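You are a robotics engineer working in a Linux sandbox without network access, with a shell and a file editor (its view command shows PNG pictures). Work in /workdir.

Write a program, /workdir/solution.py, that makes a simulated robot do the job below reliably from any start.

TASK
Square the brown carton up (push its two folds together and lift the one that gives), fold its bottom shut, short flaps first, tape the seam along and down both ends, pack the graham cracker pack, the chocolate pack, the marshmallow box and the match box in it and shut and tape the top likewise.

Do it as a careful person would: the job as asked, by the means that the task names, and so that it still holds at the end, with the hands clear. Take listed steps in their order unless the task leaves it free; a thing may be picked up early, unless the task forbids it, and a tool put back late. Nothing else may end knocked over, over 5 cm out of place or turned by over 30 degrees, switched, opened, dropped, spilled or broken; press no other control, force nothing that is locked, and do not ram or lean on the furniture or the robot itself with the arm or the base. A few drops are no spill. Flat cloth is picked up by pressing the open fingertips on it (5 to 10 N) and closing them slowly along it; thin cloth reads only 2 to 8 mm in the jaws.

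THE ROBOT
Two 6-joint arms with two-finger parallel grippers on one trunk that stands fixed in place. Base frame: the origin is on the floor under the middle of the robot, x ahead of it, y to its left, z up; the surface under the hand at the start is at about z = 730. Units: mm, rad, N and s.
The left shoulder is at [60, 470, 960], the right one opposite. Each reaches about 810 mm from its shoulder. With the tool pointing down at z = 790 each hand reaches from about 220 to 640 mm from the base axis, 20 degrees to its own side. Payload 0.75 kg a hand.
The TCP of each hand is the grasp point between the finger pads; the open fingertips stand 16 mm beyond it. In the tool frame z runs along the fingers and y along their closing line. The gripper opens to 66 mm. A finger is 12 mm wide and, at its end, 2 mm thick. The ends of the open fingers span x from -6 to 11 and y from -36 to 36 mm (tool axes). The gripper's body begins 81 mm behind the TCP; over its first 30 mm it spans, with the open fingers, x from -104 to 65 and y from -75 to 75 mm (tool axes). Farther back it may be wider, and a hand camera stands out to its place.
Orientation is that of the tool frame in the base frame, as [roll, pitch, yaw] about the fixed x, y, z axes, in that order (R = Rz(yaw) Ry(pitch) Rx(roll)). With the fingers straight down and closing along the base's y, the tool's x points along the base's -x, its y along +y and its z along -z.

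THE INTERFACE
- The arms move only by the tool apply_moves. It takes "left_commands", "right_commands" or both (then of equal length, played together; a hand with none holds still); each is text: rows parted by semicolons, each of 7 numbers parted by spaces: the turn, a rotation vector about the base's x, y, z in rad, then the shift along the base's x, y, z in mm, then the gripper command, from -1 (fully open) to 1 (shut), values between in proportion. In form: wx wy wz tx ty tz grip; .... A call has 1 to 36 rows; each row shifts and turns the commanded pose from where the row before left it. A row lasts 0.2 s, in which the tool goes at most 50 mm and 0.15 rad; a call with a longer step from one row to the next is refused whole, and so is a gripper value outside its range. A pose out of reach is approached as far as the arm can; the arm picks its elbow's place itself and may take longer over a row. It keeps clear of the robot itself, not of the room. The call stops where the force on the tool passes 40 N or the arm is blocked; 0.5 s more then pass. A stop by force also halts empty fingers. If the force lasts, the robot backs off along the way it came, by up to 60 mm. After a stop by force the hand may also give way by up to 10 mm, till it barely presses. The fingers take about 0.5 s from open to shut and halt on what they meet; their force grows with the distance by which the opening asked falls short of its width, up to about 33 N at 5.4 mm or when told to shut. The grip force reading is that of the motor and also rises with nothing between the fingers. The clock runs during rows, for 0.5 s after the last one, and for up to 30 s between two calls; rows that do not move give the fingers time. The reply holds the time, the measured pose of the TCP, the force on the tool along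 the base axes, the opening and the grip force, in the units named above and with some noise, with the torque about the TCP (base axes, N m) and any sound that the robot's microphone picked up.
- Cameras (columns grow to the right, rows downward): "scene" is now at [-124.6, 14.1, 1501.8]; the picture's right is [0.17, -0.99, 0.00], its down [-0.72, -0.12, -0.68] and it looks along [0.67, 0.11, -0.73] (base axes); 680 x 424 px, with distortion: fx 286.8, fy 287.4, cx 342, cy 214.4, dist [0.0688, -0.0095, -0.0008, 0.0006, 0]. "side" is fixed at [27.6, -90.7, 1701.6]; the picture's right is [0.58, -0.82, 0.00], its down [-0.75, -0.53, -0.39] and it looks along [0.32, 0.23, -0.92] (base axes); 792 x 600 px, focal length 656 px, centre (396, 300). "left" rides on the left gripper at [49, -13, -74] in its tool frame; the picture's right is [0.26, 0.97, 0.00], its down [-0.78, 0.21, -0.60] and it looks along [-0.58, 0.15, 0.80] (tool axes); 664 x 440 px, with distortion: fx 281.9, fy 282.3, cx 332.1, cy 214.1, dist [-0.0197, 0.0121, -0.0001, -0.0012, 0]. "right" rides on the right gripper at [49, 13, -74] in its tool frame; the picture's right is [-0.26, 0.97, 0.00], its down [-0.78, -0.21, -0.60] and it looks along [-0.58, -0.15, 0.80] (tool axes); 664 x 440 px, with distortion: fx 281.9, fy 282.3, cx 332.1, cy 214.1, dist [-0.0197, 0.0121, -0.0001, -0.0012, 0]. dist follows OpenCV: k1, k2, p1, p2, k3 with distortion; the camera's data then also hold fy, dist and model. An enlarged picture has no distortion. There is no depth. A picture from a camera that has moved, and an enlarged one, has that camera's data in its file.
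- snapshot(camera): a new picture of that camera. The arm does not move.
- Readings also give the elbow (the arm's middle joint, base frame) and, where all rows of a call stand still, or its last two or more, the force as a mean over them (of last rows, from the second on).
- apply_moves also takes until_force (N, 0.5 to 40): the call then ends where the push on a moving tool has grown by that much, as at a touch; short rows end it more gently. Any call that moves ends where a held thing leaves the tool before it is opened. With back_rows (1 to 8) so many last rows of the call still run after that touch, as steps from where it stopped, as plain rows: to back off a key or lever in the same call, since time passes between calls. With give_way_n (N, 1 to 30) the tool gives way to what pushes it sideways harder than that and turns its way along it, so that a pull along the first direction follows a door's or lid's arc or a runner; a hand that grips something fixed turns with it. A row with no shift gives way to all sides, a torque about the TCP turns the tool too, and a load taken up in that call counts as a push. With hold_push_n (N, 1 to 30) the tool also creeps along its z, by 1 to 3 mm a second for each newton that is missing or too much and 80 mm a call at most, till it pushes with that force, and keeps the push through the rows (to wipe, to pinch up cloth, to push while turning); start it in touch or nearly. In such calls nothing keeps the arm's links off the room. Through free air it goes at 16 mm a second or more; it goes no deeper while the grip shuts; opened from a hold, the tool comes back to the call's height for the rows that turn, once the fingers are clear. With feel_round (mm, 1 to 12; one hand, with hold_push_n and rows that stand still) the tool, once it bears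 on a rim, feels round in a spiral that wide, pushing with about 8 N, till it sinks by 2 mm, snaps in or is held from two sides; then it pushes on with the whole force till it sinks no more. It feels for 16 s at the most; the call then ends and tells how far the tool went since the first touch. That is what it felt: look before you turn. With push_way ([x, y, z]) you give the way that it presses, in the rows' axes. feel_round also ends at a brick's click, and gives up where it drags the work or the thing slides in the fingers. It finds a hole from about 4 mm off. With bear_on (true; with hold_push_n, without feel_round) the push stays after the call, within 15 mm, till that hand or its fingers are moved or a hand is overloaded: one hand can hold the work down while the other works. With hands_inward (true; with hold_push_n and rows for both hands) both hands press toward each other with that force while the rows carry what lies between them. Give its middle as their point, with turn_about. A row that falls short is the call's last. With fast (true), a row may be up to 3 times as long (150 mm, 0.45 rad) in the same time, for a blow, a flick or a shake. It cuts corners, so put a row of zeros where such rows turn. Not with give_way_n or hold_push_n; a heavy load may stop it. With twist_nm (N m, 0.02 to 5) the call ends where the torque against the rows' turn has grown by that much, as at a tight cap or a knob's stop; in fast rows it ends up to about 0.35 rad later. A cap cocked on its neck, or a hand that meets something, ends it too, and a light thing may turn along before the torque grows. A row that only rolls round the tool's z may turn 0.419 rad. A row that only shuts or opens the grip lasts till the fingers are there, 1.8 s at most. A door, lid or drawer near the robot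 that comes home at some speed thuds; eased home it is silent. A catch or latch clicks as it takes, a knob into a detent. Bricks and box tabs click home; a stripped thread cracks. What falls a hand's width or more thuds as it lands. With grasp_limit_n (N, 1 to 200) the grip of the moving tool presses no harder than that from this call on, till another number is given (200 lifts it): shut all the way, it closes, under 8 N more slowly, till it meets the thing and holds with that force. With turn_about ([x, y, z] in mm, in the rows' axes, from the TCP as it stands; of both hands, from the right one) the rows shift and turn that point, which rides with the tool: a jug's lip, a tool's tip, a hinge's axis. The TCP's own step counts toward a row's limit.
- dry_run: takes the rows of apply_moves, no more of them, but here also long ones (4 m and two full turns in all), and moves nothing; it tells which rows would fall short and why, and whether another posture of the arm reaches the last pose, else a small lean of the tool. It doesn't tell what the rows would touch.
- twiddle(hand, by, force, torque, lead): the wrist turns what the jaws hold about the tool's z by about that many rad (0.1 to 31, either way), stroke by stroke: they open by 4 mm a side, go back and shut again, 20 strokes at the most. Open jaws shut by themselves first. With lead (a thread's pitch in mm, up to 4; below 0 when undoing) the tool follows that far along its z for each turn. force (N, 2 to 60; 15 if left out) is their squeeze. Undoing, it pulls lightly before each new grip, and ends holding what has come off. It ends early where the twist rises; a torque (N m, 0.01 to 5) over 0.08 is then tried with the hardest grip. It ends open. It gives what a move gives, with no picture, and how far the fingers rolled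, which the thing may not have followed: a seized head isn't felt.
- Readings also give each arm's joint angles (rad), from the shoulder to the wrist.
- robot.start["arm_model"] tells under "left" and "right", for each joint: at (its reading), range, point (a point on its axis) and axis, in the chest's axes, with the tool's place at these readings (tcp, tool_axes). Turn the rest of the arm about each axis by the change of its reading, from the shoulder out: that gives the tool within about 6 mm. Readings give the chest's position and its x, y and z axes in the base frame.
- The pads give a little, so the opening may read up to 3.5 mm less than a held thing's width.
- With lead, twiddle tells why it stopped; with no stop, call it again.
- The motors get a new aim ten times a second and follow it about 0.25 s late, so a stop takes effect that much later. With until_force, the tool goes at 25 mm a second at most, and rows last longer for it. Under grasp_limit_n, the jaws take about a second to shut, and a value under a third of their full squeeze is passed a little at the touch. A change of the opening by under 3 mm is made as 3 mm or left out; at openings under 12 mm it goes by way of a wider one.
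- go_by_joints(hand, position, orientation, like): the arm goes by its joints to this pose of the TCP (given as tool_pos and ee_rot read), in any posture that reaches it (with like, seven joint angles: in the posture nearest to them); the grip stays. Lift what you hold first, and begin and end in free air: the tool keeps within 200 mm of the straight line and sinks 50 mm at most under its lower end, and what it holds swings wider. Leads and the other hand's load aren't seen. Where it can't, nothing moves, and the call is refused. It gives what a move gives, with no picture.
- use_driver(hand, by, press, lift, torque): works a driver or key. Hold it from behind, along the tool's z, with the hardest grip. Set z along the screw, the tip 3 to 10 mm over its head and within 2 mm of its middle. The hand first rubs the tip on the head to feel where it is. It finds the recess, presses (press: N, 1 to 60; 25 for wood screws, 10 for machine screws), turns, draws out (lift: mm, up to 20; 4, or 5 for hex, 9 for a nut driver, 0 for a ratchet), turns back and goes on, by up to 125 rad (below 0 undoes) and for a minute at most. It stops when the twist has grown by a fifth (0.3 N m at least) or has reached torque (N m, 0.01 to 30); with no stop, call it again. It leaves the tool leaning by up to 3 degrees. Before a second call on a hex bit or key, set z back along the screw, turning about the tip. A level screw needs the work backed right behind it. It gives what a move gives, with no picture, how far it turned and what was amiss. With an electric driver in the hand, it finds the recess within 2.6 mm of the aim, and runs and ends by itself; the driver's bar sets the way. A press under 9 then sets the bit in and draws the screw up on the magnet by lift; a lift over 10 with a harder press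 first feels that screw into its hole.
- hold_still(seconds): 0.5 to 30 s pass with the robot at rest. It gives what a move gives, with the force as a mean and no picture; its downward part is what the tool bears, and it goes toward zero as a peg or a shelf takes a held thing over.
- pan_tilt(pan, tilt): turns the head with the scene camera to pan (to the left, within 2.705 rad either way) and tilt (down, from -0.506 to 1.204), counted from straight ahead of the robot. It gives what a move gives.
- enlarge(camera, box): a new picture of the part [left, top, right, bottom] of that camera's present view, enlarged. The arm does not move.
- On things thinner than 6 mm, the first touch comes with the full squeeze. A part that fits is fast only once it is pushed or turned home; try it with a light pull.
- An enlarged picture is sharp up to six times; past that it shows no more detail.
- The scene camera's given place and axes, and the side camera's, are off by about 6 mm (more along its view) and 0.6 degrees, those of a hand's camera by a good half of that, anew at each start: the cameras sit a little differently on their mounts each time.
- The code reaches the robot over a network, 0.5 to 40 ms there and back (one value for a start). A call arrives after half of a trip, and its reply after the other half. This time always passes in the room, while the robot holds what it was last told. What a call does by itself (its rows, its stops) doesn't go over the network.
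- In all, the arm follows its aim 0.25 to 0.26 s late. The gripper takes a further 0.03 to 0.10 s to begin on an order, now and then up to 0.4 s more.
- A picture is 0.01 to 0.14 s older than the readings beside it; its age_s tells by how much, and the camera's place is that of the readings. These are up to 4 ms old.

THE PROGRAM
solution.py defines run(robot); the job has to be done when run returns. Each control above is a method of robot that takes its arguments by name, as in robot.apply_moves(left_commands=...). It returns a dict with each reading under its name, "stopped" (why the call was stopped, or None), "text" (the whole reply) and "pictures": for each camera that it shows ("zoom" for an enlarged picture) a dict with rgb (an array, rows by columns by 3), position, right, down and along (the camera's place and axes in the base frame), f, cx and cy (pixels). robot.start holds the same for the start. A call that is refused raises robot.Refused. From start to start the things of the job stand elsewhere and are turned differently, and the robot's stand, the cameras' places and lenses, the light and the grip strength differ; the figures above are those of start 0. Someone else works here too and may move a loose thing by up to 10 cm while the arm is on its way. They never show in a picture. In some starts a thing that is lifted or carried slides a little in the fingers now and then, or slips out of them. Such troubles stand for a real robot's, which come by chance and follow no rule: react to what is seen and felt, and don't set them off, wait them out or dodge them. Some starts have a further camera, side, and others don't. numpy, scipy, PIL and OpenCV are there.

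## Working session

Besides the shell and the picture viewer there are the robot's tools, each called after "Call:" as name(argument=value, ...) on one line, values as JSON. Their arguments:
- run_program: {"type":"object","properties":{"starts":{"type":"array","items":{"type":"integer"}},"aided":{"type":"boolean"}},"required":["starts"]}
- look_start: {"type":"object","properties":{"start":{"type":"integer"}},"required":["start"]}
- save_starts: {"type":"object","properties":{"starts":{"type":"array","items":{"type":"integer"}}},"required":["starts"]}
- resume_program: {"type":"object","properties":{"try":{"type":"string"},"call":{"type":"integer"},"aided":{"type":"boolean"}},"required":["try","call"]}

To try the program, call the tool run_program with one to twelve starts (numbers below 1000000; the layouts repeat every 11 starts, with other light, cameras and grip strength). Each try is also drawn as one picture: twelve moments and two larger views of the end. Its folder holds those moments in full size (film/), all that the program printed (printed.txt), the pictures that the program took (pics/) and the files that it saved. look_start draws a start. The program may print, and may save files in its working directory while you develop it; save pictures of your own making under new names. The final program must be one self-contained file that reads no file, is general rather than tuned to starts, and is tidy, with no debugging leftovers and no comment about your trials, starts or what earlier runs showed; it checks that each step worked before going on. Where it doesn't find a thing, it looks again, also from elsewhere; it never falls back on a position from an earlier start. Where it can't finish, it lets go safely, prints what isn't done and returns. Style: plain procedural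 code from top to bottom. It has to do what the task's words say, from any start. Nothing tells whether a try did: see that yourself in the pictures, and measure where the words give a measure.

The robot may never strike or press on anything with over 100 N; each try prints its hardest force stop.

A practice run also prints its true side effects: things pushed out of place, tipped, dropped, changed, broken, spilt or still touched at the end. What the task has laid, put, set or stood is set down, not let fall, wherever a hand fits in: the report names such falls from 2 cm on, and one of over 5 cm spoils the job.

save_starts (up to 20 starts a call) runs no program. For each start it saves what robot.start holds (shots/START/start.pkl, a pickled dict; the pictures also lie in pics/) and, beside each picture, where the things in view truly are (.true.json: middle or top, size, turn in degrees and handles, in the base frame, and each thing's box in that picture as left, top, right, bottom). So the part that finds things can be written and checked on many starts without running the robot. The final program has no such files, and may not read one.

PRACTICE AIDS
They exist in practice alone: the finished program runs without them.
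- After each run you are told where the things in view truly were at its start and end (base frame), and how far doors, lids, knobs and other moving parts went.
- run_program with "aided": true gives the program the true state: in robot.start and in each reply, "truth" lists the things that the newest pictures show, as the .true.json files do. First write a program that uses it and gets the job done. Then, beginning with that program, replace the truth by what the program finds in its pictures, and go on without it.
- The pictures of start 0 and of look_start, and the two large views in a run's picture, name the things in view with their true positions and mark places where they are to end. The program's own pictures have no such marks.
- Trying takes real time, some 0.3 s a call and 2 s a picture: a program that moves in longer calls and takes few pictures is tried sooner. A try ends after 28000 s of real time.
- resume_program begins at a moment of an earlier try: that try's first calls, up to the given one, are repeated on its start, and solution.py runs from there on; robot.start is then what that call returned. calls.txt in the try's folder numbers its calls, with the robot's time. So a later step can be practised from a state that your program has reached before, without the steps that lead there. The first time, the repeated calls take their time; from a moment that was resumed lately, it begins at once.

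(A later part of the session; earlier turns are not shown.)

```bash
cd /workdir; ls; wc -l src/*
```

```text
__pycache__
dev
pics
runs
shots
solution.py
src
start0
   99 src/1kin.py
  291 src/2core.py
  192 src/3see.py
   66 src/4survey.py
  157 src/5things.py
  145 src/6square.py
  164 src/7flaps.py
  188 src/8atape.py
   81 src/8bturn.py
   58 src/8cpack.py
   74 src/9dev.py
 1515 total
```

```bash
cd /workdir; cat src/1kin.py src/2core.py
```

```text
import cv2
import numpy as np
from scipy.optimize import least_squares
from scipy.spatial.transform import Rotation

HANDS = ('left', 'right')
X, Y, Z = np.eye(3)
SHOULDER = {'left': np.array([60., 470., 960.]), 'right': np.array([60., -470., 960.])}
JOINT_SIGN = {'left': np.array([-1, 1, 1, -1, 1, -1]), 'right': np.ones(6)}
JOINT_LOW = np.array([-3.03, -1.79, 0.06, -3.03, -1.81, -3.03])
JOINT_HIGH = np.array([3.03, 1.20, 3.08, 3.03, 2.17, 3.03])
UPPER_ARM, ELBOW_LEAN, FOREARM, WRIST = 305.85, 0.196, 300., 199.7
TIP = 16.
DECK_FRONT, DECK_TOP = 190., 836.
HAND_HULL = np.array([[0, 34, 16], [0, -34, 16], [0, 75, -90], [0, -75, -90], [-104, 0, -100], [65, 0, -85],
                      [0, 35, -200], [0, -35, -200], [35, 0, -200], [-35, 0, -200]], float)
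HAND_POINTS = np.array([a + (b - a) * t for a in HAND_HULL for b in HAND_HULL for t in (0, 0.25, 0.5)])
TOOL_IN_WRIST = np.array([[0., 0., 1.], [0., 1., 0.], [-1., 0., 0.]])

joint_offset = {hand: np.zeros(6) for hand in HANDS}


def vec(*a):
    return np.array(a, float)


def unit(v):
    return np.asarray(v, float) / np.linalg.norm(v)


def about(axis, angle):
    """Rotation by an angle in rad about a unit axis."""
    x, y, z = axis
    k = np.array([[0, -z, y], [z, 0, -x], [-y, x, 0]])
    return np.eye(3) + np.sin(angle) * k + (1 - np.cos(angle)) * k @ k


def turn(axis, degrees):
    return about(axis, np.radians(degrees))


def rotvec(R):
    return Rotation.from_matrix(R).as_rotvec()


def rotation(v):
    return cv2.Rodrigues(np.asarray(v, float))[0]


def wrap(a):
    return (a + np.pi) % (2 * np.pi) - np.pi


def forward(hand, q):
    upper = about(Z, q[0]) @ about(Y, q[1] + ELBOW_LEAN)
    fore = about(Z, q[0]) @ about(Y, q[1] + q[2] - np.pi / 2)
    R = fore @ about(X, q[3]) @ about(Y, q[4]) @ about(X, q[5]) @ TOOL_IN_WRIST
    return SHOULDER[hand] + UPPER_ARM * upper[:, 2] + FOREARM * fore[:, 0] + WRIST * R[:, 2], R


def inverse(hand, p, R, like):
    """Joint angles for a pose, in the posture nearest to `like`; None where there are none."""
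    w = p - WRIST * R[:, 2] - SHOULDER[hand]
    d = np.linalg.norm(w)
    hull = p + HAND_HULL @ R.T
    if not 120 < d < UPPER_ARM + FOREARM - 3 or np.any((hull[:, 0] < DECK_FRONT) & (hull[:, 2] < DECK_TOP)):
        return None
    heading = np.arctan2(w[1], w[0])
    lean = np.arctan2(np.hypot(w[0], w[1]), w[2])
    at_shoulder = np.arccos((UPPER_ARM ** 2 + d * d - FOREARM ** 2) / (2 * UPPER_ARM * d))
    at_elbow = np.arccos((UPPER_ARM ** 2 + FOREARM ** 2 - d * d) / (2 * UPPER_ARM * FOREARM))
    q1 = lean - at_shoulder - ELBOW_LEAN
    q2 = np.pi - at_elbow + ELBOW_LEAN
    M = (about(Z, heading) @ about(Y, q1 + q2 - np.pi / 2)).T @ R @ TOOL_IN_WRIST.T
    q4 = np.arccos(np.clip(M[0, 0], -1, 1))
    q3, q5 = np.arctan2(M[1, 0], -M[2, 0]), np.arctan2(M[0, 1], M[0, 2])
    q = vec(heading, q1, q2, q3, q4, q5)
    if like is not None:
        wrists = [like[3:] + wrap(wrist - like[3:]) for wrist in (q[3:], vec(q3 + np.pi, -q4, q5 + np.pi))]
        q[3:] = min(wrists, key=lambda wrist: np.abs(wrist - like[3:]).sum())
    motors = q - joint_offset[hand]
    return q if np.all(motors > JOINT_LOW) and np.all(motors < JOINT_HIGH) else None


def follow(hand, tips, R, q):
    """The next posture on a path; where the wrist is nearly straight, the tool may lean a little off."""
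    wanted = R
    for _ in range(4):
        reached = inverse(hand, tips - TIP * R[:, 2], R, q)
        if reached is None or abs(reached[3] - q[3]) < 0.3:
            break
        roll = q[3] + np.clip(reached[3] - q[3], -0.2, 0.2)
        fore = about(Z, reached[0]) @ about(Y, reached[1] + reached[2] - np.pi / 2) @ about(X, roll)
        bend = np.arctan2(-fore[:, 2] @ wanted[:, 2], fore[:, 0] @ wanted[:, 2])
        rest = (fore @ about(Y, bend)).T @ wanted @ TOOL_IN_WRIST.T
        R = fore @ about(Y, bend) @ about(X, np.arctan2(rest[2, 1], rest[1, 1])) @ TOOL_IN_WRIST
    if reached is None or np.abs(reached - q).max() > 0.5 or R[:, 2] @ wanted[:, 2] < 0.99:
        return None
    return reached


# ---------------------------------------------------------------- moving the arms

TABLE, LEAFLET_FOOT = 730., 590.
DOWN = np.diag([-1., 1., -1.])
state = {}


class Trouble(Exception):
    """A step cannot be done."""


def frame(z, y):
    """Tool orientation with the fingers along z, closing as nearly along y as can be."""
    z = unit(z)
    y = unit(y - z * (y @ z))
    return np.column_stack([np.cross(y, z), y, z])


def leaning(toward, degrees):
    """Finger direction: down, with the tips ahead in a level direction."""
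    return -Z * np.cos(np.radians(degrees)) + toward * np.sin(np.radians(degrees))


def read_pose(hand):
    """The TCP's pose as the motors tell it."""
    reading = state['reading']
    return np.array(reading[hand + '_tool_pos']), Rotation.from_euler('xyz', reading[hand + '_ee_rot']).as_matrix()


def read_joints(hand):
    rough = np.array(state['reading'][hand + '_joint angles'])[[0, 1, 3, 4, 5, 6]] * JOINT_SIGN[hand]
    fine = inverse(hand, *read_pose(hand), rough)
    return rough if fine is None or np.abs(fine - rough).max() > 0.01 else fine


def joints(hand):
    return read_joints(hand) + joint_offset[hand]


def tip_pose(hand):
    """Where the fingertips' end is, and the tool's orientation."""
    p, R = forward(hand, joints(hand))
    return p + TIP * R[:, 2], R


def tip(hand):
    return tip_pose(hand)[0]


def force(hand):
    return np.array(state['reading'][hand + '_contact_force'])


def gap(hand):
    return state['reading'][hand + '_finger_gap']


def aim(hand):
    """The fingertip pose that the hand was last sent to."""
    p, R = forward(hand, state[hand]['q'])
    return p + TIP * R[:, 2], R


def lag(hand):
    """How far the fingertips are held back from their aim."""
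    return aim(hand)[0] - tip(hand)


def with_play(hand):
    """The joint command that brings a joint to its aim against friction and sag."""
    arm = state[hand]
    q = arm['q']
    p, R = forward(hand, q)
    elbow = UPPER_ARM * np.sin(q[1] + ELBOW_LEAN) / 100
    load = np.linalg.norm((p - 100 * R[:, 2] - SHOULDER[hand])[:2]) / 100
    up = vec(3.5, 11.5 - 4.9 * elbow - 0.4 * load, -1.5, 4, 10, 4) / 1000
    down = vec(-3, -9.5 - 6.5 * elbow - 4 * load, -19, -4, 0, -4) / 1000
    command = q - joint_offset[hand] + arm['trim'] + (up + down) / 2 + arm['way'] * (up - down) / 2
    return np.clip(command, JOINT_LOW, JOINT_HIGH)


def next_rows(hands):
    """The rows that take the hands' commanded poses to their joint commands."""
    steps = {}
    for hand in hands:
        arm = state[hand]
        p, R = forward(hand, with_play(hand))
        steps[hand] = np.r_[rotvec(R @ arm['sent'][1].T), p - arm['sent'][0]]
        arm['sent'] = p, R
    count = 1 + int(max(max(np.linalg.norm(s[:3]) / 0.148, np.linalg.norm(s[3:]) / 49) for s in steps.values()))
    return {hand: [' '.join('%.5f' % v for v in np.r_[s / count, np.clip(1 - state[hand]['gap'] / 33, -1, 1)])] * count
            for hand, s in steps.items()}


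def take_over(hand):
    """Give the hand a known commanded pose, where it has come to rest."""
    p, R = read_pose(hand)
    p = p + 3 * Z
    try:
        state['reading'] = state['robot'].go_by_joints(hand=hand, position=list(p),
                                                       orientation=list(state['reading'][hand + '_ee_rot']))
    except state['robot'].Refused:
        pass
    state[hand].update(q=joints(hand), way=np.zeros(6), trim=np.zeros(6), sent=(p, R))


def send(rows, **options):
    """Play rows for one or both hands; True unless the robot stopped them."""
    for first in range(0, len(next(iter(rows.values()))), 36):
        commands = {hand + '_commands': ';'.join(r[first:first + 36]) for hand, r in rows.items()}
        state['reading'] = state['robot'].apply_moves(**commands, **options)
        state['rips'] += sum(line.count('rip') for line in state['reading']['text'].splitlines() if line.startswith('heard'))
        if state['reading']['stopped'] or 'out of reach' in state['reading']['text']:
            note('   STOP', state['reading']['stopped'] or [l[:200] for l in state['reading']['text'].splitlines() if 'out of reach' in l], [np.round(joints(h), 2).tolist() for h in rows])
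            for hand in HANDS:
                take_over(hand)
            return False
    return True


def plan(paths, step, start=None):
    """Joint angles, row by row, along straight lines through fingertip poses; None if out of reach."""
    q = {hand: state[hand]['q'] if start is None else start[hand] for hand in paths}
    planned = {hand: [] for hand in paths}
    for k in range(max(len(path) for path in paths.values())):
        legs, count = {}, 1
        for hand, path in paths.items():
            p, R = forward(hand, q[hand])
            p = p + TIP * R[:, 2]
            goal, attitude = path[min(k, len(path) - 1)]
            legs[hand] = p, R, goal - p, rotvec(attitude @ R.T)
            count = max(count, np.linalg.norm(goal - p) / step, np.linalg.norm(legs[hand][3]) * 330 / step)
        count = int(np.ceil(count - 1e-3))
        for hand, (p, R, shift, spin) in legs.items():
            for part in np.arange(1, count + 1) / count:
                attitude = rotation(spin * part) @ R
                reached = follow(hand, p + shift * part, attitude, q[hand])
                if reached is None:
                    note('   unreachable', hand, p + shift * part, attitude[:, 2], np.round(q[hand], 2).tolist()) if start is None and (step < 30 or len(paths) > 1) else 0
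                    return None
                q[hand] = reached
                planned[hand].append(reached)
    return planned


def play(planned, **options):
    rows = {hand: [] for hand in planned}
    for postures in zip(*planned.values()):
        for hand, q in zip(planned, postures):
            arm = state[hand]
            change = q - arm['q']
            arm['way'] = np.clip(arm['way'] + change / 0.001, -1, 1)
            arm['trim'] = arm['trim'] * np.exp(-np.abs(change).max() / 0.5)
            arm['q'] = q
        for hand, more in next_rows(planned).items():
            rows[hand] += more
    return send(rows, **options)


def move(left=None, right=None, step=30., **options):
    """Move one or both hands through fingertip poses (position, orientation), in step with each other."""
    paths = {hand: path if isinstance(path, list) else [path]
             for hand, path in zip(HANDS, (left, right)) if path is not None}
    planned = plan(paths, step)
    if planned is None:
        raise Trouble('a pose is out of reach')
    return play(planned, **options)


def go(hand, path, step=30., **options):
    return move(**{hand: path}, step=step, **options)


def shift(hand, by, step=30.):
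    p, R = aim(hand)
    return go(hand, (p + by, R), step)


def settle(*hands, within=1.0):
    """Trim the joint commands of free hands till the tips read where they were sent."""
    for _ in range(5):
        astray = [hand for hand in hands if np.linalg.norm(tip(hand) - aim(hand)[0]) > within]
        for hand in astray:
            arm = state[hand]
            error = np.clip(arm['q'] - joints(hand), -0.03, 0.03)
            off = np.abs(error) > vec(1, 1, 1.3, 3, 2.5, 8) * within / 1000
            onward = error * arm['way'] > 0
            arm['trim'] = arm['trim'] + off * error * np.where(onward, 0.9, 0.4)
            arm['way'] = np.where(off, np.sign(error), arm['way'])
        if not astray or not send(next_rows(astray)):
            return


def creep(ways, most, give=4., step=2.):
    """Advance hands, each along its own way, till they bear on something; whether all did."""
    for _ in range(int(most / step)):
        if not move(**{hand: (aim(hand)[0] + step * way, aim(hand)[1]) for hand, way in ways.items()}):
            return False
        ways = {hand: way for hand, way in ways.items() if lag(hand) @ way < give}
        if not ways:
            return True
    return False


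def raised(pose, height):
    return pose[0] + height * Z, pose[1]


def together(poses):
    """Paths for both hands from a list of poses for both."""
    return {hand: [pose[hand] for pose in poses] for hand in HANDS}


def need(condition, trouble):
    if not condition:
        raise Trouble(trouble)


def jaws(left=None, right=None, **options):
    """Set the openings, in mm."""
    openings = {hand: opening for hand, opening in zip(HANDS, (left, right)) if opening is not None}
    for hand, opening in openings.items():
        state[hand]['gap'] = opening
    return send(next_rows(openings), **options)


def posture(hand, pose, like=None):
    """Joint angles for a fingertip pose, with the wrist bent its usual way; None if out of reach."""
    p, R = pose
    return inverse(hand, p - TIP * R[:, 2], R, like)


def blend(start, goal):
    """Postures, row by row, along a straight line in joint space."""
    count = 1 + int(np.abs((goal - start) * vec(15, 15, 12, 8, 8, 8)).max())
    return list(np.linspace(start, goal, count + 1)[1:])


def swing(left=None, right=None, like=None):
    """Go through free air to fingertip poses, along straight lines in joint space."""
    goals = {hand: posture(hand, pose, like) for hand, pose in zip(HANDS, (left, right)) if pose is not None}
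    if any(q is None for q in goals.values()):
        raise Trouble('a pose is out of reach')
    count = 1 + int(max(np.abs((q - state[hand]['q']) * vec(15, 15, 12, 8, 8, 8)).max() for hand, q in goals.items()))
    return play({hand: list(np.linspace(state[hand]['q'], q, count + 1)[1:]) for hand, q in goals.items()})


def begin(robot):
    state.update(robot=robot, reading=robot.start, rips=0,
                 full={hand: [0, 0, *robot.start['pictures'][hand]['rgb'].shape[1::-1]] for hand in HANDS})
    for hand in HANDS:
        state[hand] = {'gap': 66. if gap(hand) > 63 else max(gap(hand) - 8, 0)}
        take_over(hand)


def touches(bulk, points):
    """Whether any point is in or close to an upright block: the middle of its foot, its way and its extents."""
    middle, way, size = bulk
    local = (points - middle) @ np.column_stack([way, np.cross(Z, way), Z])
    return np.any(np.all(np.abs(local) < size + 12, axis=1))


def clear(hand, postures):
    """Whether the hand stays off the carton, and well above the table, in all these postures."""
    for q in postures:
        p, R = forward(hand, q)
        hull = p + HAND_POINTS @ R.T
        if np.any(hull[:, 2] < TABLE + 68) or np.any((hull[:, 0] < DECK_FRONT) & (hull[:, 2] < DECK_TOP)):
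            return False
        if np.any((hull[:, 0] > LEAFLET_FOOT + 0.7 * (hull[:, 2] - TABLE)) & (np.abs(hull[:, 1] + 90) < 300)):
            return False
        if 'bulk' in state and touches(state['bulk'], hull):
            return False
    return True


def travel(hand, pose, like=None):
    """Go to a fingertip pose, over the carton and the things on the table."""
    start, goal = state[hand]['q'], posture(hand, pose, like)
    if goal is None:
        raise Trouble('a pose is out of reach')
    for first, last in sorted(((a, b) for a in range(0, 300, 40) for b in range(0, 300, 40)), key=sum):
        rise = plan({hand: [(aim(hand)[0] + first * Z, aim(hand)[1])]}, 30.)
        sink = plan({hand: [(pose[0] + last * Z, pose[1])]}, 30., {hand: goal})
        if rise and sink:
            across = blend(rise[hand][-1], sink[hand][-1])
            if clear(hand, across):
                return play({hand: (rise[hand] if first else []) + across + (sink[hand][-2::-1] + [goal] if last else [])})
    raise Trouble('the %s hand finds no free way' % hand)
```

```bash
cd /workdir; cat src/3see.py src/4survey.py
```

```text
# ---------------------------------------------------------------- seeing

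# hue from, hue to (degrees, counted on past 360), saturation from, saturation to, least brightness
COLOURS = {'card': (18, 48, 0.25, 0.64, 0.18), 'table': (60, 150, 0.09, 0.31, 0.11), 'paper': (0, 360, 0, 0.2, 0.5),
           'green': (70, 135, 0.35, 1, 0.12), 'purple': (250, 322, 0.25, 1, 0.12), 'pink': (322, 368, 0.18, 0.56, 0.35),
           'yellow': (35, 58, 0.62, 1, 0.3), 'red': (350, 374, 0.58, 1, 0.15), 'roll': (15, 36, 0.68, 1, 0.15)}
TABLE_TINT = np.float32([0.894, 1, 0.793])
CORNERS = np.array([[x, y, z] for x in (-0.5, 0.5) for y in (-0.5, 0.5) for z in (-0.5, 0.5)])
MOUNT_SPREAD = {'left': vec(2.5, 2.5, 5, 0.005, 0.005, 0.005), 'right': vec(2.5, 2.5, 5, 0.005, 0.005, 0.005),
                'scene': vec(4, 4, 8, 0.008, 0.008, 0.008)}
OFFSET_SPREAD = np.radians([0.7, 0.5, 0.5, 2.5, 2, 2.5])

LENGTH, WIDTH, HEIGHT, FLAP, BOARD = 230., 160., 100., 80., 3.5

mount_error = {camera: np.zeros(6) for camera in MOUNT_SPREAD}
balance = {}


def as_view(camera, picture):
    """A picture with its colours balanced on the table, and with what is needed to place its camera."""
    view = dict(picture, camera=camera, place=np.array(picture['position']),
                axes=np.column_stack([picture['right'], picture['down'], picture['along']]))
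    rgb = cv2.GaussianBlur(picture['rgb'].astype(np.float32) / 255, (0, 0), 0.8)
    hue, saturation, brightness = cv2.split(cv2.cvtColor(rgb, cv2.COLOR_RGB2HSV))
    table = rgb[(hue > 56) & (hue < 175) & (saturation > 0.08) & (saturation < 0.36) & (brightness > 0.15)]
    if len(table) > 0.05 * hue.size:
        balance[camera] = TABLE_TINT / np.median(table / table[:, 1:2], axis=0)
    view['hsv'] = cv2.cvtColor(rgb * balance.get(camera, 1), cv2.COLOR_RGB2HSV)
    if camera in HANDS:
        p, R = read_pose(camera)
        view.update(joints=read_joints(camera), place=R.T @ (view['place'] - p), axes=R.T @ view['axes'])
    return view


def eye(view):
    """The calibrated place and axes of the camera that took a view."""
    camera = view['camera']
    error = mount_error[camera]
    place, axes = view['place'] + view['axes'] @ error[:3], view['axes'] @ rotation(error[3:])
    if camera in HANDS:
        p, R = forward(camera, view['joints'] + joint_offset[camera])
        return p + R @ place, R @ axes
    return place, axes


def project(view, points):
    place, axes = eye(view)
    local = (points - place) @ axes
    return local[..., :2] / np.maximum(local[..., 2:], 15) * view['f'] + vec(view['cx'], view['cy'])


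def hand_view(hand):
    reply = state['robot'].enlarge(camera=hand, box=state['full'][hand])
    return as_view(hand, reply['pictures']['zoom'])


def scene_view(point, width):
    """An enlarged picture from the head, about `width` mm across at a point."""
    whole = state['scene']
    rows, columns = whole['rgb'].shape[:2]
    half = min(width * whole['f'] / np.linalg.norm(point - whole['place']), columns) / 2 * vec(1, rows / columns)
    middle = np.clip(project(whole, point), half, vec(columns, rows) - half)
    reply = state['robot'].enlarge(camera='scene', box=[int(v) for v in np.r_[middle - half, middle + half]])
    return as_view('scene', reply['pictures']['zoom'])


def sample(view, kind, points):
    """A picture's colours, as 'rgb' or 'hsv', at points."""
    pixels = np.clip(project(view, points), 0, np.array(view[kind].shape[1::-1]) - 1).astype(int)
    return view[kind][pixels[..., 1], pixels[..., 0]]


def mask(view, *colours):
    hue, saturation, brightness = cv2.split(view['hsv'])
    found = np.zeros(hue.shape, bool)
    for colour in colours:
        first, last, pale, strong, dark = COLOURS[colour]
        found |= ((hue - first) % 360 <= last - first) & (saturation >= pale) & (saturation <= strong) & (brightness >= dark)
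    return found.astype(np.uint8)


def rim(view, colour, beyond=('table',), most=250):
    """Pixels where other colours end near a colour, each with its outward direction."""
    outside = cv2.morphologyEx(mask(view, *beyond), cv2.MORPH_OPEN, np.ones((5, 5)))
    near = cv2.dilate(cv2.morphologyEx(mask(view, colour), cv2.MORPH_OPEN, np.ones((3, 3))), np.ones((9, 9)))
    rows, columns = np.nonzero(near & outside & ~cv2.erode(outside, np.ones((3, 3))))
    keep = slice(None, None, 1 + len(rows) // most)
    rows, columns = rows[keep], columns[keep]
    soft = cv2.GaussianBlur(outside.astype(np.float32), (0, 0), 2)
    outward = np.column_stack([cv2.Sobel(soft, -1, *order)[rows, columns] for order in ((1, 0), (0, 1))])
    outward /= np.linalg.norm(outward, axis=1, keepdims=True) + 1e-9
    return np.column_stack([columns, rows]) + 0.5 - 0.8 * outward, outward


def off_outline(view, parts, pixels):
    """How far pixels lie outside the outline of convex parts, and which way that outline faces there."""
    distance, facing = np.full(len(pixels), np.inf), np.zeros((len(pixels), 2))
    for flat in project(view, np.asarray(parts)):
        corners = flat[cv2.convexHull(flat.astype(np.float32), returnPoints=False)[:, 0]]
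        sides = np.roll(corners, -1, axis=0) - corners
        normals = sides[:, ::-1] * vec(1, -1) / (np.linalg.norm(sides, axis=1, keepdims=True) + 1e-9)
        beyond = pixels @ normals.T - (corners * normals).sum(axis=1)
        nearer = beyond.max(axis=1) < distance
        distance[nearer], facing[nearer] = beyond.max(axis=1)[nearer], normals[beyond.argmax(axis=1)[nearer]]
    return distance, facing


def fit_outlines(rims, shapes, guess, spread, gates=(40, 15, 5, 2.5)):
    """Fit numbers to rims (view, shape's name, pixels, outward); shapes(numbers) gives the parts under each name.

    Returns the numbers, their uncertainty and how many pixels agree."""
    guess, spread = np.asarray(guess, float), np.asarray(spread, float)
    scaled = np.zeros(len(guess))
    for gate in gates:
        parts, kept = shapes(guess + spread * scaled), []
        for view, name, pixels, outward in rims:
            distance, facing = off_outline(view, parts[name], pixels)
            kept.append((view, name, pixels[(np.abs(distance) < gate) & ((facing * outward).sum(axis=1) > 0.7)]))

        def misses(numbers):
            parts = shapes(guess + spread * numbers)
            distance = np.concatenate([off_outline(view, parts[name], pixels)[0] for view, name, pixels in kept])
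            return np.r_[np.sign(distance) * np.sqrt(np.log1p((5 * distance / gate) ** 2)) * gate / 15, numbers]

        solved = least_squares(misses, scaled, diff_step=None, max_nfev=12, ftol=1e-3, method='trf')
        scaled = solved.x
    doubt = spread * np.sqrt(np.diag(np.linalg.inv(solved.jac.T @ solved.jac)))
    shapes(guess + spread * scaled)
    return guess + spread * scaled, doubt, sum(len(pixels) for _, _, pixels in kept)


def placed(parts, pose):
    """Parts given about a point on the table, put at a pose (x, y, yaw in degrees)."""
    return np.asarray(parts) @ turn(Z, pose[2]).T + vec(pose[0], pose[1], TABLE)


def slab(start, end, half):
    """A board that runs from one (x, z) to another, with its inner face there, `half` to either side in y."""
    along = unit(np.subtract(end, start))
    return [[x - along[1] * t, y, z + along[0] * t] for x, z in (start, end) for y in (-half, half) for t in (0, BOARD)]


def lying(angle):
    """The tube on its side, about its left fold, with the short walls at an angle to the table."""
    left, low, rise = vec(0, BOARD), vec(LENGTH, BOARD), WIDTH * vec(np.cos(np.radians(angle)), np.sin(np.radians(angle)))
    return [slab(low, left, 132.5), slab(left, left + rise, 128.5), slab(left + rise, low + rise, 132.5), slab(low + rise, low, 128.5)]


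def block(size, middle=None):
    return CORNERS * size + (size[2] / 2 * Z if middle is None else middle)


def share(view, parts, *colours):
    """How much of the parts' picture has one of these colours."""
    inside = np.zeros(view['rgb'].shape[:2], np.uint8)
    for flat in project(view, np.asarray(parts)):
        cv2.fillConvexPoly(inside, cv2.convexHull(np.clip(flat, -5000, 5000).astype(np.int32)), 1)
    return (cv2.medianBlur(mask(view, *colours), 9) & inside).sum() / max(inside.sum(), 1)


def blobs(view, colour, height, fill=9):
    """Patches of a colour on the table, the largest first, as (middle, long and short side, yaw of the long side)."""
    grid = np.stack(np.meshgrid(np.arange(150, 800, 2.), np.arange(-720, 520, 2.), [TABLE + height]), axis=-1)[:, :, 0]
    pixels = (project(view, grid) - 0.5).astype(np.float32)
    plan_view = cv2.remap(mask(view, colour), pixels[..., 0], pixels[..., 1], cv2.INTER_NEAREST)
    plan_view = cv2.morphologyEx(plan_view, cv2.MORPH_OPEN, np.ones((3, 3), np.uint8))
    plan_view = cv2.morphologyEx(plan_view, cv2.MORPH_CLOSE, np.ones((fill, fill), np.uint8))
    found = []
    for contour in sorted(cv2.findContours(plan_view, cv2.RETR_EXTERNAL, cv2.CHAIN_APPROX_SIMPLE)[0], key=cv2.contourArea)[::-1]:
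        middle, sides, yaw = cv2.minAreaRect(contour)
        found.append((grid[0, 0, :2] + 2 * vec(*middle), 2 * max(sides), 2 * min(sides), yaw + 90 * (sides[1] > sides[0])))
    return found


def calibrate(views, flat):
    """Find the joints' offsets and the cameras' mounts from views of the flat carton; returns its pose."""
    def shapes(numbers):
        for k, hand in enumerate(HANDS):
            joint_offset[hand] = numbers[3 + 6 * k:9 + 6 * k]
        for k, camera in enumerate(MOUNT_SPREAD):
            mount_error[camera] = numbers[15 + 6 * k:21 + 6 * k]
        return {'flat': placed(lying(2), numbers)}

    rims = []
    for view in views:
        pixels, outward = rim(view, 'card', most=5000)
        near = np.nonzero(np.abs(off_outline(view, placed(lying(2), flat), pixels)[0]) < 70)[0]
        rims.append((view, 'flat', pixels[near[::1 + len(near) // 140]], outward[near[::1 + len(near) // 140]]))
    spread = np.r_[15, 15, 2, OFFSET_SPREAD, OFFSET_SPREAD, np.concatenate(list(MOUNT_SPREAD.values()))]
    return fit_outlines(rims, shapes, np.r_[flat, np.zeros(30)], spread, gates=(60, 30, 15, 8, 4, 2.5))


# ---------------------------------------------------------------- taking stock

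PARKED = {'left': (vec(260, 520, 1050), DOWN), 'right': (vec(260, -520, 1050), DOWN)}
LENS = {'left': vec(49, -13, -74), 'right': vec(49, 13, -74)}
GAZE = {'left': vec(-0.40, 0.10, 0.91), 'right': vec(-0.40, -0.10, 0.91)}
SIDE = {'left': 1, 'right': -1}


def park(*hands):
    for hand in hands:
        if np.linalg.norm(aim(hand)[0] - PARKED[hand][0]) > 5:
            travel(hand, PARKED[hand])


def viewpoint(hand, place, target, roll):
    """The fingertip pose that puts a hand's camera at a place, with a target in the free part of its picture."""
    R = frame(target - place, Y) @ turn(Z, roll) @ frame(GAZE[hand], Y).T
    return place + R @ (TIP * Z - LENS[hand]), R


def find_flat():
    """The flat carton's pose: the middle of its left fold, and the yaw of the way to the right one."""
    view = scene_view(vec(400, -60, TABLE), 900)
    for middle, long, short, yaw in blobs(view, 'card', 8, fill=5):
        if 340 < long < 440 and 190 < short < 310:
            yaw = yaw % 180 - 180
            guess = np.r_[middle - 195 * (turn(Z, yaw) @ X)[:2], yaw]
            pose, _, count = fit_outlines([(view, 'flat', *rim(view, 'card'))], lambda pose: {'flat': placed(lying(2), pose)},
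                                          guess, (20, 20, 5))
            if count > 60:
                return pose, view
    raise Trouble('the flat carton is not in sight')


def survey():
    """Look at the flat carton from many postures, to learn where the hands and the cameras truly are."""
    jaws(66, 66)
    park(*HANDS)
    state['robot'].pan_tilt(pan=-0.04, tilt=0.9)
    state['scene'] = as_view('scene', state['robot'].snapshot(camera='scene')['pictures']['scene'])
    for _ in range(3):
        flat, overview = find_flat()
        middle, views = placed(195 * X, flat), [overview]
        for hand in HANDS:
            places = [vec(x, SIDE[hand] * y, z) for x, y, z in ((250, 0, 1020), (300, 170, 1040), (460, 120, 1060), (390, -40, 1080))]
            poses = [viewpoint(hand, place, middle, roll) for place in places for roll in range(0, 360, 45)]
            options = [q for q in (posture(hand, pose) for pose in poses) if q is not None and clear(hand, [q])]
            chosen = options[:1]
            while len(chosen) < 10:
                chosen.append(max(options, key=lambda q: min(np.abs((q - c) * vec(2, 2, 2, 2, 2, 1)).sum() for c in chosen)))
            while chosen:
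                chosen.sort(key=lambda q: -np.abs(q - state[hand]['q']).max())
                way = blend(state[hand]['q'], chosen.pop())
                if clear(hand, way) and play({hand: way}):
                    views.append(hand_view(hand))
            park(hand)
        if np.abs(find_flat()[0] - flat).max() < 6:
            break
    numbers, doubt, count = calibrate(views, flat)
    note('calibrated', len(views), count, 'flat', numbers[:3], 'offsets', np.degrees(numbers[3:15]), 'scene', numbers[27:30], np.degrees(numbers[30:]))
    for hand in HANDS:
        state[hand]['q'] = state[hand]['q'] + joint_offset[hand]
    if count < 40 * len(views):
        raise Trouble('the cameras do not agree about the carton')
```

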